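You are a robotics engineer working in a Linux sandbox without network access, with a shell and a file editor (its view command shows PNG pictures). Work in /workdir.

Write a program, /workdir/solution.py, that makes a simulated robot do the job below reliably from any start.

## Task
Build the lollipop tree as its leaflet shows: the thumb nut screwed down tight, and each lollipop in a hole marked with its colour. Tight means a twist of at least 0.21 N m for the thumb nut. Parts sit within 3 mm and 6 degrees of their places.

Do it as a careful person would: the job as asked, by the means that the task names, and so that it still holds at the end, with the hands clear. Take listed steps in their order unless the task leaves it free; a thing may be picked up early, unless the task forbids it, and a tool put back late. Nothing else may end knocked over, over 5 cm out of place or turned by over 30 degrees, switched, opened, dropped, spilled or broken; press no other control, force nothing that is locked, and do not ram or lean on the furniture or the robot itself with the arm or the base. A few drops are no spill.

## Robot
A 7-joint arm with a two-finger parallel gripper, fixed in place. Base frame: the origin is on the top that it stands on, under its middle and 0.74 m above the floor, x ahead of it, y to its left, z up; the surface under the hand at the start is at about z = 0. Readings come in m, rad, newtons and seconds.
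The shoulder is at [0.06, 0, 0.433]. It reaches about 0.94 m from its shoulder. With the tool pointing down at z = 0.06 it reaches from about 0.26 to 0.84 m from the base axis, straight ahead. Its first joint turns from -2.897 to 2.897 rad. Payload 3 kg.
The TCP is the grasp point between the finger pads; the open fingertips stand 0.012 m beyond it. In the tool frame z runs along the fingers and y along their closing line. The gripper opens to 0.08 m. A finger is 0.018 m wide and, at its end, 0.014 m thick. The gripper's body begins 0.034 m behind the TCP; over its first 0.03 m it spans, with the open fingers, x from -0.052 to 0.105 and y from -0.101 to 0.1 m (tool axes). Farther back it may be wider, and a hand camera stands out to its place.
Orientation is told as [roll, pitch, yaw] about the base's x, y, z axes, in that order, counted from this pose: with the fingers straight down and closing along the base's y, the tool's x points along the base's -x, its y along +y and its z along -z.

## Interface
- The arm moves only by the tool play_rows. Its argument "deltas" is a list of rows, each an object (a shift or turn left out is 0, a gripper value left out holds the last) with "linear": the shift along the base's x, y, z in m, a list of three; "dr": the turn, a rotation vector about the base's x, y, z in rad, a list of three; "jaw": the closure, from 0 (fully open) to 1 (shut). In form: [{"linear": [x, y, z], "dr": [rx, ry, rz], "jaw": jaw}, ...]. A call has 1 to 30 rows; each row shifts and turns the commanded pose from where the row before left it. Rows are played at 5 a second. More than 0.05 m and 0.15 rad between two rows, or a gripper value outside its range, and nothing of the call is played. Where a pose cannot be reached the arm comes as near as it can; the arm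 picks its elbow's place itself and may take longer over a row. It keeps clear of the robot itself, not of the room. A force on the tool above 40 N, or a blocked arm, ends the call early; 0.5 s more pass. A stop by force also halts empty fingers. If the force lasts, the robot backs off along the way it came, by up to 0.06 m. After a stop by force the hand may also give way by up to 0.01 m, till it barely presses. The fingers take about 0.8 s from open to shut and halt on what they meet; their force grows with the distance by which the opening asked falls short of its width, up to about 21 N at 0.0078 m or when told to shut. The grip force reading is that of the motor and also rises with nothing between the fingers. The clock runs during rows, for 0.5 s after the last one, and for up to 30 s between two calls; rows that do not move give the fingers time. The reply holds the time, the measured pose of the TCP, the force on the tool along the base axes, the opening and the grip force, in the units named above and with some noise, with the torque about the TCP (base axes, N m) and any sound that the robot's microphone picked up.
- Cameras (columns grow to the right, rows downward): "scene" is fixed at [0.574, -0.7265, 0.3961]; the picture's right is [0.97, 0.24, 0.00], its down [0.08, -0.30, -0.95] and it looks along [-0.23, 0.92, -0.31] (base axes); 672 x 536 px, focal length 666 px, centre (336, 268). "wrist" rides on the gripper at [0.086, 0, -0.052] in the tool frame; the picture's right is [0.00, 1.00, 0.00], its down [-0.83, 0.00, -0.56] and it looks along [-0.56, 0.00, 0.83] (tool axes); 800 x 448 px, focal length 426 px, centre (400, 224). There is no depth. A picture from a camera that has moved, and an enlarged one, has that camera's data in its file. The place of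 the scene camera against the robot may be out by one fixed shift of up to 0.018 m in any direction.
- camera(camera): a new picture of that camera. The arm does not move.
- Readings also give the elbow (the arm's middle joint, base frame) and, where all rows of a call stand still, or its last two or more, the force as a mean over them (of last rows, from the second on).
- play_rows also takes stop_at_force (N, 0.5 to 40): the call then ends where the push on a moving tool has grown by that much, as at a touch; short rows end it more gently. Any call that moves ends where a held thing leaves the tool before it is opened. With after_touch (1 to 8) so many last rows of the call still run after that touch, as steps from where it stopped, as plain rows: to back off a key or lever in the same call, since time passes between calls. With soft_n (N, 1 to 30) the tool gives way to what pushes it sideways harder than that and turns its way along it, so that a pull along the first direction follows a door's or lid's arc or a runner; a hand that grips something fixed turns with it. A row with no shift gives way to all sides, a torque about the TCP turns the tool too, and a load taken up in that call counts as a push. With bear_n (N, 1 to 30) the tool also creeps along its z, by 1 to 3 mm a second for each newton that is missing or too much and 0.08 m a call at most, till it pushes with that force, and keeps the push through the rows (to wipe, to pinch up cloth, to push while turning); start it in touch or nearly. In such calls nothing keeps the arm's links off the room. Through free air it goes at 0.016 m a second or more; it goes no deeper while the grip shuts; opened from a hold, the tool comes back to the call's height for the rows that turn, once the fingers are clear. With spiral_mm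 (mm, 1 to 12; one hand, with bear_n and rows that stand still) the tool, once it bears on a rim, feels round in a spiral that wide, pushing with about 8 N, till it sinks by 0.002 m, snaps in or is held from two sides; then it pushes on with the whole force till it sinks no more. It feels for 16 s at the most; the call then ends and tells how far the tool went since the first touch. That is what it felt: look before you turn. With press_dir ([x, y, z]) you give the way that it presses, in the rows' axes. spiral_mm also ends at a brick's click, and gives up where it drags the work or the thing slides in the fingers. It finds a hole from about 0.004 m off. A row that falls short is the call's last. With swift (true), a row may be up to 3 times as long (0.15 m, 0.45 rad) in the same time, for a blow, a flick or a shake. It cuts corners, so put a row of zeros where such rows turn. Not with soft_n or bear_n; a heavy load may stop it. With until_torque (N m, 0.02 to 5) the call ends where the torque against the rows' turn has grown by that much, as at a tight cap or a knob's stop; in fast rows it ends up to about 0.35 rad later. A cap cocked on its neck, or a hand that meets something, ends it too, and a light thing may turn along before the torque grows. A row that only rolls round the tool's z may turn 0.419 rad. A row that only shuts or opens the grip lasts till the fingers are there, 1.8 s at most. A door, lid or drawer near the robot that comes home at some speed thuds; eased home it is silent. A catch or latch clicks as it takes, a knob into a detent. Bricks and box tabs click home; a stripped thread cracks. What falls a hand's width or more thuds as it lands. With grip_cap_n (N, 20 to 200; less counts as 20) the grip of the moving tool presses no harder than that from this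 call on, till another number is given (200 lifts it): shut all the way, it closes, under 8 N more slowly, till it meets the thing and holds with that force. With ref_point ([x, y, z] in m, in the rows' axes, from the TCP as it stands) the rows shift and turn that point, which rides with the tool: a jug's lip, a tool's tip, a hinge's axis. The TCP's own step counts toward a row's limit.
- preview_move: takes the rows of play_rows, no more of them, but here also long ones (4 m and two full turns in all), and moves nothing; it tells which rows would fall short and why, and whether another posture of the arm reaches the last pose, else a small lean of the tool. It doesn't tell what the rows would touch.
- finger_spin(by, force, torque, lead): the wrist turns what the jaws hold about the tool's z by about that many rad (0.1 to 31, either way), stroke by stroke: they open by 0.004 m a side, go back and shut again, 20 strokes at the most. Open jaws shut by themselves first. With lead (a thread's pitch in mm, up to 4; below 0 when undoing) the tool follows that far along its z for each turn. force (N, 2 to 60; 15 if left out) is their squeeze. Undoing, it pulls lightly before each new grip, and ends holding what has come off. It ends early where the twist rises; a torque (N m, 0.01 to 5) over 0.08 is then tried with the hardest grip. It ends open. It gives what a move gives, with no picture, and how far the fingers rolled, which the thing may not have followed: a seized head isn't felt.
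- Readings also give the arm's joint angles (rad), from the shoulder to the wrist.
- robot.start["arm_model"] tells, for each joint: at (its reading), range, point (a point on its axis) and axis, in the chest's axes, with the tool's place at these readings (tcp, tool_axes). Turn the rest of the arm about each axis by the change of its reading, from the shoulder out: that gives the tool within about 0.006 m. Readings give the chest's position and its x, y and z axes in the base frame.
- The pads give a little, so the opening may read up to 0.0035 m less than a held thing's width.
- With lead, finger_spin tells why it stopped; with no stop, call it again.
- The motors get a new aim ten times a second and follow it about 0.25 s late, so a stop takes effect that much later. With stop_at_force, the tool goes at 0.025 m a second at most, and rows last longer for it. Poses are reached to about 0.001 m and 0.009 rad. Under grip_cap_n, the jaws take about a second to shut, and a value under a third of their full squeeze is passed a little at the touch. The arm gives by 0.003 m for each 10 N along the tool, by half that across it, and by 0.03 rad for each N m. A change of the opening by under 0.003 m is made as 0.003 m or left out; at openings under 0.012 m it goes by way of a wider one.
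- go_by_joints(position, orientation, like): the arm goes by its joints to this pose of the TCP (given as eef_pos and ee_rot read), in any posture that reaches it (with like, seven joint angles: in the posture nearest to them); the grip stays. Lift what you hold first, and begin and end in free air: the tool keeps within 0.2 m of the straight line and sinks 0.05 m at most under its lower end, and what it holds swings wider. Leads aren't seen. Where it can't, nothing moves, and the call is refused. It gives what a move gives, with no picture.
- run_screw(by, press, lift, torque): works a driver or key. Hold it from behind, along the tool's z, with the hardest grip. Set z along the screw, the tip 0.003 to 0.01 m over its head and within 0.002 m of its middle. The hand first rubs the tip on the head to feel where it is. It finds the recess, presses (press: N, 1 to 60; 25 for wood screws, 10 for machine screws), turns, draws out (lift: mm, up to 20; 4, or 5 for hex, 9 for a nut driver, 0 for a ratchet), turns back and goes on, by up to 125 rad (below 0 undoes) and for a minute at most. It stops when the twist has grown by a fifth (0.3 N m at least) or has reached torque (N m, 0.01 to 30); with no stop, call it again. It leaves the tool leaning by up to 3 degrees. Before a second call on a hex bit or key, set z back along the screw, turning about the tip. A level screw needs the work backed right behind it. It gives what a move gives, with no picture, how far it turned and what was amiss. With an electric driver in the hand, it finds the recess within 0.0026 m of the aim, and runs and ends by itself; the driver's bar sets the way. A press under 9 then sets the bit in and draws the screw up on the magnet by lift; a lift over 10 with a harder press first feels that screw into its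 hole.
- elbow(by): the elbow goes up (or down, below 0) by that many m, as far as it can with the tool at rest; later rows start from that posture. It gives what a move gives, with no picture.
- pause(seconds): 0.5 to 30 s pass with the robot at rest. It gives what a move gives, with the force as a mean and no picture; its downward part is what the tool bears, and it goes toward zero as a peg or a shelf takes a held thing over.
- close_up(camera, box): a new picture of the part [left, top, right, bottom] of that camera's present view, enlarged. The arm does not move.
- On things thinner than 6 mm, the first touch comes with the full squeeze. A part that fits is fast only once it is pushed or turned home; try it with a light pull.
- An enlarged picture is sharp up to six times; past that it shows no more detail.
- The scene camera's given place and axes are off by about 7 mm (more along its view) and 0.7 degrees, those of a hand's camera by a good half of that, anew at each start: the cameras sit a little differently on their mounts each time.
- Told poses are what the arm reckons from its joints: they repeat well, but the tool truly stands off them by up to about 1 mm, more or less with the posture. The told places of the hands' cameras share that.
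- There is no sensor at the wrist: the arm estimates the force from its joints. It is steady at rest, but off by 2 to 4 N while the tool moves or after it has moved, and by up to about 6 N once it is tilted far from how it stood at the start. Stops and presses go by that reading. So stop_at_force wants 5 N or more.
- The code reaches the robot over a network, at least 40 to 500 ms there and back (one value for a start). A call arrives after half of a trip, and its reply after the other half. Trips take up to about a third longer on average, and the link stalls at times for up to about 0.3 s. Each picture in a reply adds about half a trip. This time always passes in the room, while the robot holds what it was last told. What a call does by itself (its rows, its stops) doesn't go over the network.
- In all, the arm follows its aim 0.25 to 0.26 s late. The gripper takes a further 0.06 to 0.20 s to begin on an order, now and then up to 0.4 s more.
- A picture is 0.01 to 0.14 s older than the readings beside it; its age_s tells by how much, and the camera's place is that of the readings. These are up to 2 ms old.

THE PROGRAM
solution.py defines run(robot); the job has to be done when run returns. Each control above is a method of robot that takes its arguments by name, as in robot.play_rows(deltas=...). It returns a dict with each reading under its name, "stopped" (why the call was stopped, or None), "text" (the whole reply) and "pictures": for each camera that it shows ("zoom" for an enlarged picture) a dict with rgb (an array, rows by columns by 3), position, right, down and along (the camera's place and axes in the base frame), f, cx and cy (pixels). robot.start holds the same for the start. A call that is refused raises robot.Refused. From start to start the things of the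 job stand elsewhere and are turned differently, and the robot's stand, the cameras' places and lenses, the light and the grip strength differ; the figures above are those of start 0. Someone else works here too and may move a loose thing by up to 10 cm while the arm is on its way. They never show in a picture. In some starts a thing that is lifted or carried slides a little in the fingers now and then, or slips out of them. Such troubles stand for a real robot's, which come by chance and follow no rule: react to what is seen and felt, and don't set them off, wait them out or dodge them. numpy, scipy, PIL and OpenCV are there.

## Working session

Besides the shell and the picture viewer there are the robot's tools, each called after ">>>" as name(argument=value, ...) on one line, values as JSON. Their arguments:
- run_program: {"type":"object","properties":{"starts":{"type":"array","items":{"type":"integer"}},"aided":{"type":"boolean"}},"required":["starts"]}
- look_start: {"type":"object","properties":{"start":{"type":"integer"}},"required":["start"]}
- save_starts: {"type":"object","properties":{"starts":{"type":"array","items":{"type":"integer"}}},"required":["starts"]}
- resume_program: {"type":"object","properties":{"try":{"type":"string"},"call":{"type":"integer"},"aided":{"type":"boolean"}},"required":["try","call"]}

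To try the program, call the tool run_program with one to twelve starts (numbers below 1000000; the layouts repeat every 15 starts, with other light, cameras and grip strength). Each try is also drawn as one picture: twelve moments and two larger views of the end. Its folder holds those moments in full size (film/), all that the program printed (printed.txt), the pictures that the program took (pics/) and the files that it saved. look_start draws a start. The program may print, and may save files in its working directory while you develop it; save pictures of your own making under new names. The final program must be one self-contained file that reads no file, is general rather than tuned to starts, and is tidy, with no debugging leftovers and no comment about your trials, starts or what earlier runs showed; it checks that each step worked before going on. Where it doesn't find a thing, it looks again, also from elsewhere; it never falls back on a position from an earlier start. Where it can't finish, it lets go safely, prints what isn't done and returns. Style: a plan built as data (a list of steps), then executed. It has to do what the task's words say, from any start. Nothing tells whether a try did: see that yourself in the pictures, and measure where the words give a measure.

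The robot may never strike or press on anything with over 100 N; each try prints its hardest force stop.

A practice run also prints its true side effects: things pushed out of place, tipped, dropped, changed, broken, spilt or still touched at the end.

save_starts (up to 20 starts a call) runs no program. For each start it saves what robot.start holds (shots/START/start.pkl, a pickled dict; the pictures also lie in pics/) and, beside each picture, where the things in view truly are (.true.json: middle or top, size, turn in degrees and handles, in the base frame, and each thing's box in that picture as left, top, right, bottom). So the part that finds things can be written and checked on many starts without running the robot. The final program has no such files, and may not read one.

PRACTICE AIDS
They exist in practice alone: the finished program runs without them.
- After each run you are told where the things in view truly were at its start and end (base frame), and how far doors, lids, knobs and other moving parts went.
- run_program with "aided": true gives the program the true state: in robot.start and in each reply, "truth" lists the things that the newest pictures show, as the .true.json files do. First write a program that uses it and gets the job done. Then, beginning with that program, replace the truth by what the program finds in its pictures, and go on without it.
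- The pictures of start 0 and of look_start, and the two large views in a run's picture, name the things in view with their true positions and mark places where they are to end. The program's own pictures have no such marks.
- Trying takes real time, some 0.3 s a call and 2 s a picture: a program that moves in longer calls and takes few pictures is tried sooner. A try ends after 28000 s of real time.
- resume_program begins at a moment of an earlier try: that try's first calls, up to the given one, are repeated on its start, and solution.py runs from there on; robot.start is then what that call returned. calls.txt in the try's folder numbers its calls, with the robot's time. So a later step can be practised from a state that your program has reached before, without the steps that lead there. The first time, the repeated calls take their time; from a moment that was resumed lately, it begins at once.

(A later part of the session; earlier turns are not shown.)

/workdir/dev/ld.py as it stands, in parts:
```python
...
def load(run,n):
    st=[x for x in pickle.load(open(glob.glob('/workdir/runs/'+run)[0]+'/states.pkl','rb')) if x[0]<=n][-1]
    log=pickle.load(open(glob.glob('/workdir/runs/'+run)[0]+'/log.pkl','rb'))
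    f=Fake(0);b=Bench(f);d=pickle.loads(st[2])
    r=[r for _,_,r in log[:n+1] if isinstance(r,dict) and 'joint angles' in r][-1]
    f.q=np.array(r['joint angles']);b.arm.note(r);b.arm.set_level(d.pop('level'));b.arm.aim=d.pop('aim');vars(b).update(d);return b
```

```bash
cd /workdir; ls -la runs/039_start61 runs/039_start64; free -g; df -h /workdir | tail -1; grep -n "^   #" runs/039_start68/printed.txt | awk -F'#' '{print $2}' | sed -n '440,475p' | cut -c1-250; tail -30 runs/039_start68/printed.txt | cut -c1-200
```

```text
runs/039_start61:
total 20
drwxr-xr-x  4 agent agent 4096 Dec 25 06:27 .
drwxr-xr-x 99 agent agent 4096 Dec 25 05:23 ..
drwxr-xr-x  2 agent agent 4096 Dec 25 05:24 .link
drwxr-xr-x  2 agent agent 4096 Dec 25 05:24 pics
-rw-r--r--  1 agent agent    0 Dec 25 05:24 printed.txt
-rw-r--r--  1 agent agent  105 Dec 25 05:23 solution.py

runs/039_start64:
total 20
drwxr-xr-x  4 agent agent 4096 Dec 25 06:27 .
drwxr-xr-x 99 agent agent 4096 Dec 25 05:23 ..
drwxr-xr-x  2 agent agent 4096 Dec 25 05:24 .link
drwxr-xr-x  2 agent agent 4096 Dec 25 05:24 pics
-rw-r--r--  1 agent agent    0 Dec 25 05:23 printed.txt
-rw-r--r--  1 agent agent  105 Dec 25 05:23 solution.py
               total        used        free      shared  buff/cache   available
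Mem:               3           0           3           0           0           3
Swap:              0           0           0
/dev/vda        252G   11G   71G  13% /
 440 play_rows {'rows': 1, 'jaw': 0.47} t1249 [0.4728 0.0207 0.1217] F [-3.2 -1.3  1.4] g 0.0419 
 441 play_rows {'rows': 4} t1251 [0.5112 0.0303 0.1791] F [-3.1 -1.7 -1.7] g 0.0419 
 442 camera
 443 play_rows {'rows': 1, 'jaw': 0.47} t1261 [0.5111 0.0302 0.1788] F [-2.9 -1.7 -1.6] g 0.0419 
 444 go_by_joints {} t1265 [ 0.4633 -0.1891  0.2427] F [-0.7 -0.5  1.8] g 0.0419 
 445 go_by_joints {} t1267 [ 0.3112 -0.3489  0.299 ] F [-0.3  0.3  1.6] g 0.0419 
 446 go_by_joints {} t1270 [ 0.234  -0.2658  0.0641] F [ 0.8 -2.1  0.5] g 0.0419 
 447 camera
 448 play_rows {'stop_at_force': 8, 'rows': 3} t1276 [ 0.2795 -0.2385  0.0182] F [-1.4 -3.3 -0.3] g 0.0419 
 449 play_rows {'rows': 1, 'jaw': 1.0} t1277 [ 0.2792 -0.2386  0.018 ] F [-1.3 -2.6  0.6] g 0.0249 
 450 play_rows {'rows': 5} t1280 [ 0.2786 -0.2383  0.0977] F [-0.6 -2.7 -1. ] g 0.0249 
 451 camera
 452 go_by_joints {} t1291 [ 0.2197 -0.4464  0.2889] F [-0.3 -0.1 -1. ] g 0.0249 
 453 go_by_joints {} t1293 [ 0.3849 -0.3167  0.2753] F [-1.6 -2.3  0. ] g 0.0249 
 454 go_by_joints {} t1296 [ 0.4679 -0.1329  0.2626] F [-2.1 -0.6 -0.1] g 0.0249 
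 455 go_by_joints {} t1299 [ 0.4723 -0.003   0.2549] F [-1.1 -3.7  2.3] g 0.0249 
 456 go_by_joints {} t1302 [0.4589 0.0597 0.2507] F [-1.1 -0.6 -0.6] g 0.0249 
 457 go_by_joints {} t1304 [0.4373 0.117  0.246 ] F [-1.2 -2.   0. ] g 0.0249 
 458 go_by_joints {} t1307 [0.4061 0.1699 0.2423] F [-0.7 -2.2 -0.6] g 0.0249 
 459 go_by_joints {} t1309 [0.3876 0.1939 0.2408] F [-0.1 -2.7 -0.4] g 0.0249 
 460 go_by_joints {} t1312 [0.3778 0.2061 0.24  ] F [-0.4 -1.8  0.8] g 0.0249 
 461 go_by_joints {} t1314 [0.3729 0.2119 0.2394] F [ 0.  -1.1  0.6] g 0.0249 
 462 go_by_joints {} t1317 [0.3703 0.2142 0.2398] F [-0.2 -1.8  1.6] g 0.0249 
 463 go_by_joints {} t1319 [0.3688 0.2159 0.2395] F [ 0.3 -1.1  0.4] g 0.0249 
 464 go_by_joints {} t1322 [0.3676 0.2166 0.2396] F [-0.7 -2.2 -0.1] g 0.0249 
 465 go_by_joints {} t1324 [0.3677 0.2165 0.2394] F [-0.9 -1.8 -1. ] g 0.0249 
 466 go_by_joints {} t1327 [0.3676 0.2166 0.2395] F [-0.8 -1.7 -1. ] g 0.0249 
 467 go_by_joints {} t1329 [0.3676 0.2166 0.2395] F [-0.9 -1.8 -0.9] g 0.0249 
 468 go_by_joints {} t1332 [0.3676 0.2166 0.2395] F [-0.8 -1.7 -1.1] g 0.0249 
 469 go_by_joints {} t1334 [0.3676 0.2166 0.2395] F [-1.  -1.8 -0.8] g 0.0249 
 470 go_by_joints {} t1336 [0.3676 0.2166 0.2395] F [-0.9 -2.  -0.9] g 0.0249 
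 471 go_by_joints {} t1339 [0.3676 0.2166 0.2395] F [-0.9 -1.7 -1. ] g 0.0249 
 472 go_by_joints {} t1341 [0.3676 0.2166 0.2395] F [-0.9 -1.9 -1. ] g 0.0249 
 473 go_by_joints {} t1344 [0.3676 0.2166 0.2395] F [-0.9 -1.8 -1. ] g 0.0249 
 474 go_by_joints {} t1346 [0.3676 0.2166 0.2395] F [-0.9 -1.9 -1. ] g 0.0249 
 475 go_by_joints {} t1349 [0.3676 0.2166 0.2395] F [-0.8 -1.8 -1.1] g 0.0249 
  File "/workdir/dev/main.py", line 568, in call
    reply = getattr(self.robot, control)(**arguments)
  File "/workdir/dev/trace_.py", line 23, in f
    print('   #',s.n,n,o,'t%.0f'%r['clock'],np.array(r['eef_pos']),'F',np.round(r['ft_force'],1),'g',r['finger_gap'],' | '.join(extra))
    ~~~~~^^^^^^^^^^^^^^^^^^^^^^^^^^^^^^^^^^^^^^^^^^^^^^^^^^^^^^^^^^^^^^^^^^^^^^^^^^^^^^^^^^^^^^^^^^^^^^^^^^^^^^^^^^^^^^^^^^^^^^^^^^^^^^
    return array2string(a, max_line_width, precision, suppress_small, ' ', "")
    return _array2string(a, options, separator, prefix)
    return f(self, *args, **kwargs)
    format_function = _get_format_function(data, **options)
    return formatdict['float']()
           ~~~~~~~~~~~~~~~~~~~^^
    'float': lambda: FloatingFormat(
                     ~~~~~~~~~~~~~~^
        data, precision, floatmode, suppress, sign, legacy=legacy),
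        ^^^^^^^^^^^^^^^^^^^^^^^^^^^^^^^^^^^^^^^^^^^^^^^^^^^^^^^^^^
    self.fillFormat(data)
    ~~~~~~~~~~~~~~~^^^^^^
    max_val = np.max(abs_non_zero)
    return _wrapreduction(a, np.maximum, 'max', axis, None, out,
                          keepdims=keepdims, initial=initial, where=where)
RecursionError: maximum recursion depth exceeded
```

```bash
cd /workdir/dev; cat > j1.py <<'EOF'
import pickle,sys,numpy as np
sys.path.insert(0,'/workdir/dev')
import main as M
np.set_printoptions(precision=3,suppress=True,linewidth=200)
log=pickle.load(open('/workdir/runs/039_start68/log.pkl','rb'))
for i in list(range(450,468))+[600]:
    n,k,r=log[i]
    if n=='go_by_joints': print(i,np.array(k['like']),np.array(r['joint angles']),np.array(k['position']))
EOF
ls -la ../runs/039_start68 ../runs/039_start62; python3 j1.py; cat ../src/b_arm.py
```

```text
../runs/039_start62:
total 124132
drwxr-xr-x  4 agent agent      4096 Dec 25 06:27 .
drwxr-xr-x 99 agent agent      4096 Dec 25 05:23 ..
-rw-r--r--  1 agent agent     10965 Jan  1  1970 calls.txt
drwxr-xr-x  2 agent agent      4096 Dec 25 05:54 film
-rw-r--r--  1 agent agent   1149332 Jan  1  1970 film.png
-rw-r--r--  1 agent agent 125212267 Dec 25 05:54 log.pkl
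drwxr-xr-x  2 agent agent     12288 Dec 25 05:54 pics
-rw-r--r--  1 agent agent     75275 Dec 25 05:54 printed.txt
-rw-r--r--  1 agent agent       105 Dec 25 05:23 solution.py
-rw-r--r--  1 agent agent    620621 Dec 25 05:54 states.pkl

../runs/039_start68:
total 128368
drwxr-xr-x  4 agent agent      4096 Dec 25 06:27 .
drwxr-xr-x 99 agent agent      4096 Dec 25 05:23 ..
-rw-r--r--  1 agent agent     35889 Jan  1  1970 calls.txt
drwxr-xr-x  2 agent agent      4096 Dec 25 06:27 film
-rw-r--r--  1 agent agent   1037525 Jan  1  1970 film.png
-rw-r--r--  1 agent agent 129417791 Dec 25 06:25 log.pkl
drwxr-xr-x  2 agent agent     12288 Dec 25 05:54 pics
-rw-r--r--  1 agent agent    150632 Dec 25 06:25 printed.txt
-rw-r--r--  1 agent agent       105 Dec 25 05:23 solution.py
-rw-r--r--  1 agent agent    763991 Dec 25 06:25 states.pkl
452 [-1.222 -0.01   0.124  2.57   1.74   0.123 -0.181] [-1.23  -0.01   0.133  2.567  1.749  0.122 -0.192] [ 0.219 -0.446  0.288]
453 [-0.453 -0.008 -0.168  2.589  1.892  0.077 -0.3  ] [-0.962 -0.009  0.337  2.592  1.88   0.087 -0.284] [ 0.385 -0.316  0.276]
454 [ 0.324 -0.007 -0.47   2.611  2.036  0.032 -0.408] [-0.691 -0.01   0.543  2.615  2.049  0.04  -0.422] [ 0.468 -0.133  0.262]
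455 [ 0.162 -0.008  0.007  2.628  2.143  0.007 -0.493] [-0.506 -0.016  0.681  2.639  2.1    0.019 -0.443] [ 0.472 -0.003  0.255]
456 [ 0.255 -0.011  0.076  2.64   2.169 -0.004 -0.503] [ 0.117 -0.012  0.22   2.648  2.133 -0.002 -0.464] [0.459 0.06  0.251]
457 [ 1.015 -0.006 -0.528  2.641  2.237 -0.027 -0.564] [ 0.187 -0.007  0.302  2.646  2.213 -0.019 -0.536] [0.437 0.117 0.246]
458 [ 1.028 -0.005 -0.381  2.65   2.272 -0.039 -0.585] [ 0.271 -0.01   0.384  2.663  2.218 -0.031 -0.52 ] [0.406 0.17  0.243]
459 [ 1.07  -0.007 -0.34   2.658  2.275 -0.045 -0.577] [ 0.312 -0.014  0.426  2.672  2.22  -0.033 -0.511] [0.388 0.194 0.241]
460 [ 1.09  -0.009 -0.319  2.663  2.276 -0.046 -0.573] [ 0.335 -0.014  0.447  2.677  2.213 -0.035 -0.494] [0.378 0.206 0.24 ]
461 [ 1.102 -0.009 -0.308  2.665  2.272 -0.047 -0.564] [ 0.339 -0.01   0.457  2.67   2.26  -0.038 -0.546] [0.373 0.212 0.24 ]
462 [ 1.104 -0.007 -0.303  2.662  2.296 -0.049 -0.59 ] [ 0.342 -0.014  0.463  2.672  2.267 -0.038 -0.55 ] [0.37  0.215 0.239]
463 [ 1.105 -0.009 -0.3    2.663  2.299 -0.049 -0.592] [ 0.347 -0.016  0.464  2.676  2.257 -0.037 -0.541] [0.369 0.216 0.239]
464 [ 1.108 -0.01  -0.3    2.665  2.294 -0.048 -0.588] [ 0.347 -0.016  0.466  2.676  2.264 -0.037 -0.545] [0.368 0.217 0.239]
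465 [ 1.108 -0.01  -0.299  2.665  2.298 -0.048 -0.59 ] [ 0.358 -0.016  0.454  2.674  2.274 -0.038 -0.557] [0.367 0.217 0.239]
466 [ 1.113 -0.01  -0.305  2.664  2.303 -0.049 -0.596] [ 0.358 -0.016  0.454  2.674  2.274 -0.038 -0.557] [0.367 0.217 0.239]
467 [ 1.113 -0.01  -0.305  2.664  2.303 -0.049 -0.596] [ 0.358 -0.016  0.454  2.674  2.274 -0.038 -0.557] [0.367 0.217 0.239]
600 [ 1.113 -0.01  -0.305  2.664  2.303 -0.049 -0.596] [ 0.358 -0.016  0.454  2.674  2.274 -0.038 -0.557] [0.367 0.217 0.239]
# ---------------------------------------------------------------- the arm's kinematics

DOWN = np.diag([-1.0, 1.0, -1.0])
SHOULDER = np.array([0.06, 0.0, 0.433])
UPPER_ARM, FOREARM, ELBOW_OFFSET, WRIST_OFFSET, TOOL_LENGTH = 0.316, 0.384, 0.0825, 0.088, 0.207
LINKS = ((0, 0, 0), (0, 0, -1), (0, UPPER_ARM, 1), (ELBOW_OFFSET, 0, 1),
         (-ELBOW_OFFSET, FOREARM, -1), (0, 0, 1), (WRIST_OFFSET, 0, 1))
JOINT_SIGN = np.array([1, 1, 1, -1, 1, -1, 1.0])
JOINT_ZERO = np.array([0, 0, 0, 0, 0, np.pi, np.pi / 4])
JOINT_LOW = np.array([-2.862, -1.727, -2.862, 0.5, -2.862, -0.575, -3.647])
JOINT_HIGH = np.array([2.862, 1.727, 2.862, 3.036, 2.862, 3.124, 2.076])
FLANGE_TURN = 0.75 * np.pi
DRAWN_IN = np.array([-0.3, 0.0, 2.5, 0.0, 0.94])  # joints 2 to 6 with the hand high and near, pointing down


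def link_frames(q):
    """Place and axes of the seven links and of the tool, for any number of postures."""
    angles = np.asarray(q, float) * JOINT_SIGN + JOINT_ZERO
    axes = np.broadcast_to(np.eye(3), angles.shape[:-1] + (3, 3))
    place, frames = SHOULDER, []
    for k, (across, along, twist) in enumerate(LINKS):
        place = place + across * axes[..., 0]
        axes = axes @ rx(twist * np.pi / 2)
        place = place + along * axes[..., 2]
        axes = axes @ rz(angles[..., k])
        frames.append((place, axes))
    return frames + [(place + TOOL_LENGTH * axes[..., 2], axes @ rz(FLANGE_TURN))]


def tool_pose(q):
    return link_frames(q)[-1]


def joint_room(q):
    return np.minimum(q - JOINT_LOW, JOINT_HIGH - q).min(-1)


def inverse_kinematics(places, axes, samples=48):
    """Postures that reach the tool poses, over a sweep of the last joint, and whose pose each is."""
    last = np.linspace(JOINT_LOW[6] + 0.08, JOINT_HIGH[6] - 0.08, samples) + JOINT_ZERO[6]
    owner, t7 = grid(np.arange(len(places)), last)
    link6 = axes[owner] @ rz(-FLANGE_TURN - t7) @ rx(-np.pi / 2)
    to_shoulder = SHOULDER - places[owner] + TOOL_LENGTH * axes[owner, :, 2] + WRIST_OFFSET * link6[..., 0]
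    upper, fore = np.hypot(ELBOW_OFFSET, UPPER_ARM), np.hypot(ELBOW_OFFSET, FOREARM)
    cosine = (upper ** 2 + fore ** 2 - norm(to_shoulder) ** 2) / (2 * upper * fore)
    t4 = (np.arccos(np.clip(cosine, -1, 1)) + np.arctan2(-UPPER_ARM, -ELBOW_OFFSET)
          - np.arctan2(FOREARM, -ELBOW_OFFSET))
    x4 = ELBOW_OFFSET * (1 - np.cos(t4)) - UPPER_ARM * np.sin(t4)
    y4 = ELBOW_OFFSET * np.sin(t4) - UPPER_ARM * np.cos(t4) - FOREARM
    v6 = np.einsum("nji,nj->ni", link6, to_shoulder)
    keep = (np.abs(cosine) < 1) & (np.abs(v6[:, 2]) < np.abs(x4))
    owner, t7, link6, t4, x4, y4, v6 = (a[keep] for a in (owner, t7, link6, t4, x4, y4, v6))
    angle, found = np.arcsin(v6[:, 2] / x4), []
    for t5 in (angle, wrap(np.pi - angle)):
        t6 = (np.arctan2(y4, x4 * np.cos(t5)) - bearing(v6) + 1) % (2 * np.pi) - 1
        link3 = link6 @ rz(-t6) @ ry(-t5) @ rz(-t4) @ rx(-np.pi / 2)
        t1, t2 = bearing(link3[:, :, 2]), np.arccos(np.clip(link3[:, 2, 2], -1, 1))
        t3 = np.arctan2(link3[:, 2, 1], -link3[:, 2, 0])
        for shoulder in ((t1, t2, t3), (wrap(t1 + np.pi), -t2, wrap(t3 + np.pi))):
            found.append(np.stack([*shoulder, t4, t5, t6, t7], -1))
    q = (np.concatenate(found) - JOINT_ZERO) * JOINT_SIGN
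    keep = joint_room(q) > 0.01
    return q[keep], np.tile(owner, 4)[keep]


def jacobian(frames):
    """How the tool shifts and, weighed as a length, turns with each joint."""
    hinges = np.stack([axes[..., 2] for _, axes in frames[:7]], -2) * JOINT_SIGN[:, None]
    levers = np.stack([frames[-1][0] - place for place, _ in frames[:7]], -2)
    return np.swapaxes(np.concatenate([np.cross(hinges, levers), 0.3 * hinges], -1), -1, -2)


def force_noise(q):
    """Newtons by which the felt force errs for a newton metre in the joints; large near a singular posture."""
    matrix = jacobian(link_frames(q))
    spread = np.linalg.inv(matrix @ np.swapaxes(matrix, -1, -2) + 1e-7 * np.eye(6))
    return np.sqrt(np.trace(spread[..., :3, :3], axis1=-2, axis2=-1))


def settle(q, place, axes):
    """The posture near q that reaches a nearby tool pose, as the arm would track it, or None."""
    q = np.array(q, float)
    for _ in range(12):
        frames = link_frames(q)
        error = np.concatenate([place - frames[-1][0], 0.3 * turn_between(frames[-1][1], axes)])
        if norm(error) < 1e-4:
            return q
        matrix = jacobian(frames)
        matrix[:, np.minimum(q - JOINT_LOW, JOINT_HIGH - q) < 0.005] *= 0.05
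        step = matrix.T @ np.linalg.solve(matrix @ matrix.T + 1e-5 * np.eye(6), error)
        q = np.clip(q + step / max(1.0, np.abs(step).max() / 0.3), JOINT_LOW, JOINT_HIGH)
    return None


def track(q, places, axes):
    """Postures along straight tool moves through the places, or None where the arm cannot follow."""
    postures, here = [np.array(q, float)], tool_pose(q)[0]
    for there in places:
        for place in np.linspace(here, there, int(norm(there - here) / 0.012) + 2)[1:]:
            q = settle(postures[-1], place, axes)
            if q is None or np.abs(q - postures[-1]).max() > 0.25:
                return None
            postures.append(q)
        here = there
    return np.array(postures)


def awkwardness(q):
    """A cost that grows near joint limits, with a stretched or swung-out elbow and a flipped wrist."""
    room = np.minimum(q - JOINT_LOW, JOINT_HIGH - q)
    return ((np.maximum(0, 1 - room / 0.3) ** 2).sum(-1) + 0.12 * q[..., 2] ** 2 + 0.04 * q[..., 4] ** 2
            + np.maximum(0, 0.9 - q[..., 3]) + np.maximum(0, -0.5 - q[..., 1]))


# ---------------------------------------------------------------- shapes and clearances

def span(x, y, z, axes=np.eye(3)):
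    """A box from its extents: middle, half sizes and axes."""
    extents = np.array([x, y, z], float)
    return extents.mean(1), np.abs(extents[:, 1] - extents[:, 0]) / 2, axes


def placed(box, place, axes):
    return place + axes @ box[0], box[1], axes @ box[2]


def box_edges(box, step):
    middle, half, axes = box
    points = [np.insert(np.array(corner, float), k, t)
              for k in range(3) for corner in product((-1, 1), repeat=2)
              for t in np.linspace(-1, 1, int(2 * half[k] / step) + 2)]
    return middle + (np.unique(points, axis=0) * half) @ axes.T


def balls_at(points, radius):
    points = np.reshape(points, (-1, 3))
    return np.column_stack([points, np.broadcast_to(radius, len(points))])


def box_distance(points, box):
    """Signed distance to a box; points are columns."""
    middle, half, axes = (np.float32(a) for a in box)
    over = np.abs(axes.T @ points - (middle @ axes)[:, None]) - half[:, None]
    return np.sqrt((np.maximum(over, 0) ** 2).sum(0)) + np.minimum(over.max(0), 0)


def drum_distance(points, drum):
    """Signed distance to an upright cylinder; points are columns."""
    x, y, radius, bottom, top = np.float32(drum)
    side = np.sqrt((points[0] - x) ** 2 + (points[1] - y) ** 2) - radius
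    end = np.abs(points[2] - (bottom + top) / 2) - (top - bottom) / 2
    return np.sqrt(np.maximum(side, 0) ** 2 + np.maximum(end, 0) ** 2) + np.minimum(np.maximum(side, end), 0)


def columns(points):
    return np.ascontiguousarray(np.reshape(points, (-1, 3)).T, np.float32)


def carried(places, axes, points):
    """Points given in a frame, for each of that frame's poses."""
    return places[..., None, :] + points @ np.swapaxes(axes, -1, -2)


@dataclass
class Shape:
    """Bulky parts as boxes and upright cylinders; thin parts and edges as balls."""
    boxes: list = field(default_factory=list)
    drums: list = field(default_factory=list)
    balls: np.ndarray = field(default_factory=lambda: np.zeros((0, 4)))

    def __add__(self, other):
        return Shape(self.boxes + other.boxes, self.drums + other.drums, np.vstack([self.balls, other.balls]))

    @staticmethod
    def edged(*boxes):
        return Shape(list(boxes), balls=balls_at(np.vstack([box_edges(box, 0.012) for box in boxes]), 0.0))

    def grown(self, margin):
        return Shape([(middle, half + margin, axes) for middle, half, axes in self.boxes],
                     [np.add(drum, (0, 0, margin, -margin, margin)) for drum in self.drums],
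                     self.balls + (0, 0, 0, margin))

    def widened(self, margin):
        """Where its cylinders can be after a shift over the table."""
        return Shape(drums=[np.add(drum, (0, 0, margin, 0, 0)) for drum in self.drums])

    def around(self, point, reach, lowest=0.0):
        """The parts within reach of a point, without the balls below a height."""
        column = columns(point)
        return Shape([b for b in self.boxes if box_distance(column, b)[0] < reach],
                     [d for d in self.drums if drum_distance(column, d)[0] < reach],
                     self.balls[(norm(self.balls[:, :3] - point) < reach) & (self.balls[:, 2] >= lowest)])

    def solid_distance(self, points):
        column = columns(points)
        least = np.ones(column.shape[1], np.float32)
        for box in self.boxes:
            least = np.minimum(least, box_distance(column, box))
        for drum in self.drums:
            least = np.minimum(least, drum_distance(column, drum))
        return least.reshape(np.shape(points)[:-1])

    def hides(self, eyes, points):
        """Whether a bulky part stands between eyes and points."""
        shares = np.linspace(0, 1, 40)[1:, None] ** 1.5
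        lines = points[..., None, :] + shares * (eyes - points)[..., None, :]
        return (self.solid_distance(lines) < 0).any(-1)

    def distance(self, points):
        least = self.solid_distance(points)
        if len(self.balls):
            column, middles = columns(points), np.float32(self.balls[:, :3])
            squares = (middles ** 2).sum(1)[:, None] - 2 * middles @ column + (column ** 2).sum(0)
            gaps = np.sqrt(np.maximum(squares, 0)) - np.float32(self.balls[:, 3:])
            least = np.minimum(least, gaps.min(0).reshape(least.shape))
        return least


HAND_BOXES = (
    span((-0.021, 0.021), (-0.102, 0.102), (-0.05, -0.034)),
    span((-0.027, 0.027), (-0.103, 0.103), (-0.07, -0.05)),
    span((-0.032, 0.032), (-0.103, 0.103), (-0.106, -0.07)),
    span((-0.033, 0.033), (-0.092, 0.102), (-0.145, -0.106)),
    span((-0.052, -0.02), (-0.016, 0.016), (-0.081, -0.044)),
    span((0.03, 0.08), (-0.005, 0.005), (-0.096, -0.074)),
    span((0.078, 0.104), (-0.013, 0.013), (-0.078, -0.052), ry(rad(-34.2))),
)
HAND_POINTS = np.vstack([box_edges(box, 0.035) for box in HAND_BOXES])
HAND_MARGIN, ARM_MARGIN = 0.002, 0.012
FINGER_REACH = 0.012
LINK_BALLS = {
    2: np.array([(0, 0, -0.1, 0.06), (0.08, 0.06, 0, 0.058), (0.08, 0.02, 0, 0.058)]),
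    3: np.array([(0, 0, 0.02, 0.058), (0, 0, 0.06, 0.058), (-0.08, 0.095, 0, 0.06)]),
    4: np.array([(0, 0, -0.22, 0.06), (0, 0.04, -0.18, 0.052), (0, 0.08, -0.13, 0.036),
                 (0, 0.085, -0.08, 0.036), (0, 0.055, 0, 0.058), (0, 0.08, 0, 0.055)]),
    5: np.array([(0, 0, 0, 0.058), (0.044, 0, 0, 0.056), (0.088, 0.035, 0, 0.054), (0.088, -0.015, 0, 0.054)]),
    6: np.array([(0, 0, 0.075, 0.048)]),
}
PLATE = span((-0.197, 0.148), (-0.131, 0.214), (0.064, 0.1))
PLATE_RIM = box_edges(PLATE, 0.012)
STAND = Shape([PLATE, span((-0.095, 0.07), (-0.098, 0.096), (0.1, 0.125))],
              [(0, 0, 0.125, 0, 0.064), (0.06, 0, 0.076, 0.1, 0.17), (0.0, 0, 0.09, 0.1, 0.19),
               (0.06, 0, 0.066, 0.17, 0.24), (0.06, 0, 0.06, 0.24, 0.433)],
              balls_at(PLATE_RIM[PLATE_RIM[:, 0] > -0.1], 0.0))
POLE = Shape(drums=[(-0.162, 0.169, 0.045, 0.1, 1.6)])
OWN_BODY = STAND.grown(0.011) + POLE  # with the distance that the robot keeps from itself


@lru_cache(64)
def finger_boxes(gap):
    return [box for side in (1, -1) for box in (
        span((-0.009, 0.009), (side * gap / 2, side * (gap / 2 + 0.0145)), (-0.012, FINGER_REACH)),
        span((-0.0105, 0.0105), (side * (gap / 2 + 0.005), side * (gap / 2 + 0.026)), (-0.034, -0.014)))]


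@lru_cache(64)
def finger_points(gap):
    return np.vstack([box_edges(box, 0.013) for box in finger_boxes(gap)])


def hand_height(places, axes, gap):
    """Least height of the hand over the table, for many tool poses."""
    body, fingers = ((axes[:, 2] @ points.T).min(1) for points in (HAND_POINTS, finger_points(gap)))
    return places[:, 2] + np.minimum(body - HAND_MARGIN, fingers)


def hand_clearance(room, places, axes, gap):
    """Least distance of the hand from the room, for many tool poses."""
    if len(places) > 500:
        return np.concatenate([hand_clearance(room, places[k:k + 500], axes[k:k + 500], gap)
                               for k in range(0, len(places), 500)])
    least = np.ones(len(places))
    local = (room.balls[:, :3] - places[:, None]) @ axes
    for boxes, points, margin in ((HAND_BOXES, HAND_POINTS, HAND_MARGIN), (finger_boxes(gap), finger_points(gap), 0.0)):
        gaps = room.solid_distance(carried(places, axes, points)).min(1)
        if len(room.balls):
            gaps = np.minimum(gaps, (Shape(list(boxes)).solid_distance(local) - room.balls[:, 3]).min(1))
        least = np.minimum(least, gaps - margin)
    return least


def load_clearance(room, places, axes, load):
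    """Distance from the room and the table of each ball that the hand carries (given in the tool's frame)."""
    middles = carried(places, axes, load[:, :3])
    return np.minimum(room.distance(middles), middles[..., 2]) - load[:, 3]


def arm_clearance(room, q):
    """Least distance of the arm's links from the room, and of its wrist and hand from its own body."""
    frames = link_frames(q)
    middles = np.concatenate([carried(*frames[k], b[:, :3]) for k, b in LINK_BALLS.items()], 1)
    radii = np.concatenate([b[:, 3] for b in LINK_BALLS.values()])
    gaps = np.minimum((room + POLE).distance(middles), middles[..., 2]) - radii - ARM_MARGIN
    outer = len(LINK_BALLS[2]) + len(LINK_BALLS[3])
    points = np.concatenate([middles[:, outer:], carried(*frames[-1], HAND_POINTS[::3])], 1)
    sizes = np.concatenate([radii[outer:], np.full(len(HAND_POINTS[::3]), 0.006)])
    own, offsets = STAND.solid_distance(points), points - SHOULDER
    own[:, len(LINK_BALLS[4]):len(radii) - outer] -= 0.016
    for link, low, high in ((1, -0.07, 0.07), (2, 0.0, 0.15)):
        axis = frames[link][1][:, None, :, 2]
        along = np.clip((offsets * axis).sum(-1), low, high)
        own = np.minimum(own, norm(offsets - along[..., None] * axis) - 0.074)
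    return gaps.min(1), (own - sizes).min(1)


def clearance(room, q, gap, load=None):
    """Least distance of the whole arm, and its load, from everything."""
    places, axes = tool_pose(q)
    gaps, own = arm_clearance(room, q)
    room = room + OWN_BODY
    found = [gaps, 3 * own, hand_clearance(room, places, axes, gap), hand_height(places, axes, gap)]
    return np.min(found + ([] if load is None else [load_clearance(room, places, axes, load).min(1)]), 0)


def best_postures(room, places, axes, near=None):
    """For each tool pose the handiest clear posture and its cost (infinite where there is none)."""
    q, owner = inverse_kinematics(places, axes, 48 if len(places) > 50 else 96)
    best, costs = np.zeros((len(places), 7)), np.full(len(places), np.inf)
    cost = awkwardness(q) + (0 if near is None else 0.12 * np.abs(q - near).max(1))
    order = np.lexsort((cost, owner))
    rank = np.arange(len(order)) - np.searchsorted(owner[order], owner[order])
    for low, high in ((0, 4), (4, 16), (16, 200)):
        batch = order[(rank >= low) & (rank < high) & (cost[order] < costs[owner[order]] - 0.5)]
        if len(batch):
            gaps, own = arm_clearance(room, q[batch])
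            total = (cost[batch] + np.maximum(0, 1 - gaps / 0.03) ** 2 + 2 * np.maximum(0, 1 - own / 0.03) ** 2
                     + np.clip(force_noise(q[batch]) / 10 - 0.9, 0, 3))
            for k in np.flatnonzero((gaps > 0) & (own > 0.003)):
                if total[k] < costs[owner[batch[k]]]:
                    costs[owner[batch[k]]], best[owner[batch[k]]] = total[k], q[batch[k]]
    return best, costs


def find_route(room, start, goal, gap, load=None):
    """Postures between which straight joint moves stay clear, the goal last; None if there are none."""
    ends = np.array([start, goal])
    end_room = np.minimum(clearance(room, ends, gap, load), 0.025) - 0.002

    def clear(a, b):
        q = np.linspace(a, b, int(np.abs(b - a).max() / 0.035) + 3)
        places = tool_pose(q)[0]
        if (places[:, 2].min() < places[[0, -1], 2].min() - 0.03
                or norm(places - np.linspace(places[0], places[-1], len(q))).max() > 0.15):
            if np.abs(b - a).max() < 0.4:
                return None
            halves = clear(a, (a + b) / 2), clear((a + b) / 2, b)
            return None if None in halves else halves[0] + [(a + b) / 2] + halves[1]
        from_ends = np.abs(q[:, None] - ends).max(-1)
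        needed = np.minimum(0.025, (end_room + 0.04 * np.maximum(0, from_ends - 0.1)).min(1))
        for part in (slice(3, None, 6), slice(None)):
            if len(q[part]) and (clearance(room, q[part], gap, load) < needed[part]).any():
                return None
        return []

    direct = clear(start, goal)
    if direct is not None:
        return direct + [goal]
    rng, nodes = np.random.default_rng(0), [start, goal]
    for q in ends:
        place, axes = tool_pose(q)
        for rise in (0.06, 0.14, 0.24):
            path = track(q, [place + rise * UP], axes)
            nodes += [] if path is None else [path[-1]]
        nearby = np.clip(q + rng.normal(0, 0.18, (80, 7)), JOINT_LOW + 0.05, JOINT_HIGH - 0.05)
        nodes += list(nearby[np.argsort(-clearance(room, nearby, gap, load))[:6]])
    blocked, edges = {(0, 1)}, {}
    for spread in (0.0, 0.15, 0.3, 0.6):
        shares = np.clip(rng.uniform(-0.2, 1.2, (120, 2)), 0, 1)[:, [0, 0, 0, 0, 1, 1, 1]]
        trial = start + shares * (goal - start)
        trial[:, 1:6] += rng.uniform(0, 1, (len(trial), 2))[:, [0, 0, 0, 1, 1]] * (DRAWN_IN - trial[:, 1:6])
        trial = np.clip(trial + rng.normal(0, spread, trial.shape), JOINT_LOW + 0.1, JOINT_HIGH - 0.1)
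        trial = trial[(tool_pose(trial)[0][:, 2] > 0.2) & (trial[:, 1] > -0.7)]
        nodes += list(trial[clearance(room, trial, gap, load) > 0.04][:25])
        steps = np.array(nodes)[:, None] - np.array(nodes)
        lengths = np.abs(steps).max(-1) + 0.2 * norm(steps) + 0.5
        for _ in range(120):
            for i, j in blocked:
                lengths[i, j] = lengths[j, i] = np.inf
            chain = shortest_chain(lengths)
            if chain is None:
                break
            for i, j in zip(chain, chain[1:]):
                if (i, j) not in edges:
                    edges[i, j] = clear(nodes[i], nodes[j])
                if edges[i, j] is None:
                    blocked.add((i, j))
                    break
            else:
                return [q for i, j in zip(chain, chain[1:]) for q in edges[i, j] + [nodes[j]]]
    return None


def shortest_chain(lengths):
    """The cheapest chain of nodes from node 0 to node 1."""
    cost, before = lengths[0].copy(), np.zeros(len(lengths), int)
    for _ in range(5):
        through = cost[:, None] + lengths
        better = through.min(0) < cost
        cost[better], before[better] = through.min(0)[better], through.argmin(0)[better]
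    if np.isinf(cost[1]):
        return None
    chain = [1]
    while chain[0] != 0:
        chain.insert(0, before[chain[0]])
    return chain
```

```bash
cd /workdir/dev; du -sh ../runs; ls ../runs/*/log.pkl | wc -l; cat > j2.py <<'EOF'
import pickle,sys,glob,numpy as np
sys.path.insert(0,'/workdir/dev')
import main as M
np.set_printoptions(precision=2,suppress=True,linewidth=200)
rows=[];ref=[]
for f in sorted(glob.glob('/workdir/runs/0[23]*/log.pkl')):
    if int(f.split('/')[3][:3])<24: continue
    try: log=pickle.load(open(f,'rb'))
    except Exception as e: print(f,e);continue
    q=np.array(log[0][2]['joint angles'])
    for i,(n,k,r) in enumerate(log[:700]):
        if n=='go_by_joints':
            if isinstance(r,str): ref.append((f.split('/')[3],i,q,np.array(k['like']),r))
            elif not('68' in f and i>460): rows.append((f.split('/')[3],i,q,np.array(k['like']),np.array(r['joint angles'])))
        if isinstance(r,dict) and 'joint angles' in r: q=np.array(r['joint angles'])
pickle.dump((rows,ref),open('/tmp/gbj.pkl','wb'))
d=np.array([np.abs(r[3]-r[4]).max() for r in rows])
print(len(rows),len(ref),[(t,(d>t).sum()) for t in (0.03,0.05,0.1,0.2,0.4)])
for r,x in zip(rows,d):
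    if x>0.12: print(r[0],r[1],r[3],r[4]-r[3])
for r in ref: print(r[0],r[1],r[2],r[3],r[4][:100])
EOF
python3 j2.py | tail -70
```

```text
8.8G	../runs
82
026_start59 628 [ 1.67 -0.1  -0.14  2.52  0.28  0.15  0.12] [ 0.21  0.3  -0.42  0.04 -0.06 -0.13  0.43]
026_start59 658 [-0.89 -0.05  0.82  2.63 -0.44  1.49 -0.73] [ 0.14  0.01 -0.14 -0.   -0.01  0.    0.01]
033_start14 343 [-1.08 -0.05  0.27  2.48  0.53  1.03  0.57] [ 0.18  0.   -0.18  0.   -0.01 -0.01  0.01]
033_start29 13 [ 0.66  0.1  -0.02  2.36 -0.14  0.2  -3.21] [-0.13  0.    0.13 -0.   -0.03  0.    0.02]
033_start29 252 [-1.07 -0.06  0.24  2.51  0.51  1.02  0.57] [ 0.17  0.   -0.17  0.   -0.01 -0.01  0.01]
033_start44 207 [-0.52  0.01 -0.1   2.22  0.14  1.04  1.36] [ 0.12  0.   -0.13 -0.    0.01  0.   -0.01]
033_start44 269 [-1.09 -0.04  0.29  2.47  0.54  1.03  0.57] [ 0.13 -0.   -0.13  0.   -0.   -0.    0.  ]
033_start44 314 [-1.09 -0.04  0.29  2.47  0.54  1.04  0.57] [ 0.2   0.   -0.2   0.   -0.01 -0.    0.01]
033_start44 352 [-1.09 -0.04  0.29  2.46  0.54  1.04  0.57] [ 0.2  -0.   -0.2   0.   -0.01 -0.    0.  ]
037_start14 33 [-1.4   0.    0.38  2.46  0.01  1.48 -0.79] [ 0.13 -0.   -0.13  0.    0.   -0.    0.  ]
037_start59 13 [ 0.8   0.11 -0.18  2.36 -0.12  0.2  -3.21] [-0.16 -0.    0.15 -0.   -0.06  0.01  0.05]
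037_start59 30 [-1.37 -0.    0.35  2.47  0.02  1.47 -0.78] [ 0.13  0.   -0.13 -0.    0.    0.    0.  ]
039_start62 32 [-1.88 -0.04 -0.04  2.52  0.25  1.2   0.28] [ 0.21  0.   -0.21 -0.   -0.01  0.    0.  ]
039_start62 79 [-0.99  0.04  0.07  2.62  1.53  0.34  0.83] [ 0.24  0.   -0.24 -0.    0.01  0.01  0.  ]
039_start62 159 [-1.37  0.01  0.51  2.81 -0.    0.32 -1.74] [ 0.14 -0.   -0.13  0.    0.02 -0.   -0.01]
039_start62 180 [-1.41  0.01 -0.05  2.33  0.02  0.91 -0.93] [ 0.32 -0.   -0.32  0.    0.    0.   -0.  ]
039_start62 383 [-0.37 -0.11  0.2   2.88 -2.13  0.34 -3.21] [ 0.12 -0.   -0.12  0.    0.02  0.01 -0.02]
039_start62 384 [-0.67  0.01  0.11  2.96 -2.17  0.49 -3.41] [ 0.22  0.   -0.22 -0.   -0.01 -0.01  0.  ]
039_start62 448 [-1.31  0.72 -0.27  2.3   0.23 -0.19 -2.77] [ 0.01 -0.   -0.03  0.01 -0.13 -0.    0.13]
039_start63 24 [-0.32 -0.05 -0.16  2.39 -0.37  0.97 -0.67] [ 0.22 -0.   -0.22 -0.   -0.01  0.    0.02]
039_start63 114 [-0.39 -0.02 -0.21  2.81  0.15  0.6   0.22] [-0.27  0.    0.27  0.    0.01 -0.   -0.01]
039_start63 196 [-0.77  0.09  0.35  2.7  -0.07  0.37 -1.75] [ 0.12 -0.   -0.12  0.    0.03 -0.   -0.02]
039_start63 217 [-0.97 -0.    0.09  2.33  0.28  0.53 -0.92] [ 0.21 -0.   -0.2   0.   -0.   -0.    0.  ]
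039_start65 26 [-0.69  0.03  0.06  2.29 -0.4   0.96 -0.79] [ 0.2  -0.   -0.21  0.    0.01 -0.01 -0.01]
039_start65 113 [-0.84 -0.09  0.21  2.37  0.1   1.46  0.1 ] [ 0.16  0.   -0.16 -0.   -0.01 -0.    0.01]
039_start65 254 [-0.84 -0.09  0.21  2.37  0.1   1.46  0.1 ] [ 0.13  0.   -0.13  0.   -0.01 -0.    0.01]
039_start65 518 [-0.67  0.03  0.05  2.29 -0.4   0.96 -0.79] [ 0.19  0.   -0.19 -0.    0.01  0.   -0.  ]
039_start67 13 [ 0.77  0.09 -0.12  2.38 -0.12  0.19 -3.21] [-0.14 -0.    0.14 -0.01 -0.04  0.01  0.02]
039_start67 27 [-0.28  0.    0.2   2.36 -0.42  1.07 -1.32] [-0.12 -0.    0.12 -0.    0.   -0.   -0.  ]
039_start67 181 [ 0.95  0.02  0.05  2.51 -0.04  0.95 -1.66] [-0.15  0.    0.15 -0.   -0.01  0.    0.  ]
039_start67 275 [-0.9  -0.    0.49  2.52  1.16  0.44 -2.63] [ 0.14 -0.   -0.14  0.   -0.    0.    0.  ]
039_start67 497 [-0.89 -0.04  0.82  2.62 -0.45  1.49 -0.73] [ 0.17  0.   -0.17  0.   -0.   -0.    0.  ]
039_start68 24 [-0.32 -0.06 -0.18  2.4  -0.39  0.97 -0.66] [ 0.15 -0.   -0.15 -0.   -0.01  0.    0.01]
039_start68 156 [-0.7   0.02 -0.06  2.35  0.02  0.91 -1.09] [ 0.21 -0.   -0.21  0.    0.01 -0.    0.  ]
039_start68 207 [-0.3  -0.06 -0.19  2.41 -0.38  0.97 -0.67] [ 0.19 -0.   -0.19 -0.01 -0.02  0.01  0.01]
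039_start68 445 [-1.06 -0.04  0.1   2.46  0.06  0.93 -1.02] [ 0.19 -0.   -0.19  0.01 -0.01 -0.01  0.  ]
039_start68 453 [-0.45 -0.01 -0.17  2.59  1.89  0.08 -0.3 ] [-0.51 -0.    0.51  0.   -0.01  0.01  0.02]
039_start68 454 [ 0.32 -0.01 -0.47  2.61  2.04  0.03 -0.41] [-1.01 -0.    1.01  0.    0.01  0.01 -0.01]
039_start68 455 [ 0.16 -0.01  0.01  2.63  2.14  0.01 -0.49] [-0.67 -0.01  0.67  0.01 -0.04  0.01  0.05]
039_start68 456 [ 0.25 -0.01  0.08  2.64  2.17 -0.   -0.5 ] [-0.14 -0.    0.14  0.01 -0.04  0.    0.04]
039_start68 457 [ 1.02 -0.01 -0.53  2.64  2.24 -0.03 -0.56] [-0.83 -0.    0.83  0.01 -0.02  0.01  0.03]
039_start68 458 [ 1.03 -0.01 -0.38  2.65  2.27 -0.04 -0.59] [-0.76 -0.    0.76  0.01 -0.05  0.01  0.07]
039_start68 459 [ 1.07 -0.01 -0.34  2.66  2.27 -0.05 -0.58] [-0.76 -0.01  0.77  0.01 -0.05  0.01  0.07]
039_start68 460 [ 1.09 -0.01 -0.32  2.66  2.28 -0.05 -0.57] [-0.76 -0.01  0.77  0.01 -0.06  0.01  0.08]
039_start70 24 [-0.32 -0.06 -0.16  2.4  -0.38  0.97 -0.67] [ 0.16 -0.   -0.16 -0.   -0.01  0.01  0.01]
039_start70 70 [ 0.2   0.03 -0.07  2.52  0.02  0.52 -0.85] [ 0.17 -0.   -0.17  0.    0.01 -0.   -0.01]
039_start70 107 [ 0.2   0.03 -0.07  2.52  0.02  0.52 -0.85] [ 0.17  0.   -0.17  0.    0.02 -0.   -0.01]
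039_start70 159 [ 0.2   0.03 -0.07  2.52  0.02  0.52 -0.85] [ 0.15  0.   -0.15 -0.    0.01 -0.    0.  ]
039_start70 171 [ 0.46  0.   -0.42  2.85  0.    0.29  0.88] [-0.35 -0.    0.35  0.   -0.01 -0.    0.01]
039_start70 189 [-0.31 -0.07 -0.19  2.41 -0.38  0.97 -0.67] [ 0.18 -0.   -0.17 -0.   -0.01  0.01  0.01]
039_start70 202 [ 0.21  0.03 -0.08  2.52  0.02  0.52 -0.85] [ 0.14 -0.   -0.14  0.    0.   -0.   -0.  ]
039_start70 237 [-0.06 -0.07 -0.02  2.32 -0.03  0.94 -1.39] [-0.12 -0.    0.12  0.    0.01 -0.   -0.  ]
039_start70 591 [ 0.2  -0.    0.34  2.45 -0.16  0.7  -1.02] [-0.13 -0.    0.13  0.   -0.01 -0.    0.01]
039_start70 599 [ 0.12 -0.02 -0.12  2.44  0.01  0.87 -0.78] [ 0.15 -0.   -0.15  0.   -0.   -0.01  0.  ]
039_start71 26 [-0.78 -0.02 -0.58  2.35 -0.12  0.99 -0.69] [-0.2 -0.   0.2  0.   0.  -0.  -0. ]
039_start71 32 [-1.43 -0.02 -0.14  2.52  0.15  1.2   0.16] [ 0.26 -0.   -0.26  0.   -0.   -0.    0.  ]
039_start71 79 [-0.73  0.6   0.11  2.48 -0.02 -0.14 -0.13] [-0.02  0.   -0.02 -0.   -0.15  0.    0.12]
039_start71 170 [-1.41  0.43 -0.01  2.88 -0.02 -0.17 -1.75] [ 0.01  0.   -0.05 -0.   -0.12 -0.    0.1 ]
039_start71 261 [-1.83  0.54  0.14  2.57 -0.25 -0.16 -3.31] [ 0.    0.   -0.03 -0.01 -0.14  0.01  0.12]
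039_start71 268 [-1.25  0.01 -0.21  2.48 -0.05  0.98 -0.95] [-0.35  0.    0.35  0.   -0.   -0.    0.  ]
039_start71 311 [ 0.04 -0.03 -0.08  2.37 -0.    0.93 -1.75] [-0.21 -0.    0.21 -0.    0.01  0.   -0.01]
039_start71 340 [-1.32 -0.03  0.2   2.46  0.02  0.92 -1.36] [ 0.36  0.   -0.36  0.   -0.01  0.    0.01]
024_start50 320 [-1.03 -0.72  0.53  2.86 -2.67 -0.54 -0.36] [-0.67 -0.1   0.34  2.18 -1.35  0.39 -1.73] it found no way there; nothing moved
026_start56 449 [-2.46  0.51  0.5   2.26 -1.47 -0.07  0.38] [-2.72  0.35  0.7   2.53 -2.33 -0.42  0.31] it found no way there; nothing moved
026_start57 480 [-0.33  0.57 -0.37  2.15  1.47  0.13  0.39] [ 0.92  0.35 -0.78  2.47  1.95 -0.52 -0.  ] it found no way there; nothing moved
026_start58 182 [ 0.43  0.34 -0.78  2.73  1.97 -0.17  1.76] [ 0.12  0.02 -0.38  2.62  1.18  0.21  0.68] it found no way there; nothing moved
026_start58 445 [ 0.71  0.43 -0.51  2.17  1.49  0.4  -0.13] [ 1.99  0.29 -1.21  2.63  2.33 -0.33 -0.77] it found no way there; nothing moved
026_start59 626 [ 1.67  0.7  -0.71  2.6   0.55 -0.13  0.9 ] [ 1.67 -0.1  -0.14  2.52  0.28  0.15  0.12] it found no way there; nothing moved
039_start63 419 [-1.54  0.82  0.55  2.02 -0.38  0.75 -0.21] [-2.44  1.11  1.38  2.53 -1.29  0.05 -0.98] it found no way there; nothing moved
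039_start65 365 [-1.05 -0.74  0.53  2.87 -2.64 -0.54 -0.39] [-0.68 -0.1   0.34  2.18 -1.33  0.39 -1.75] it found no way there; nothing moved
```

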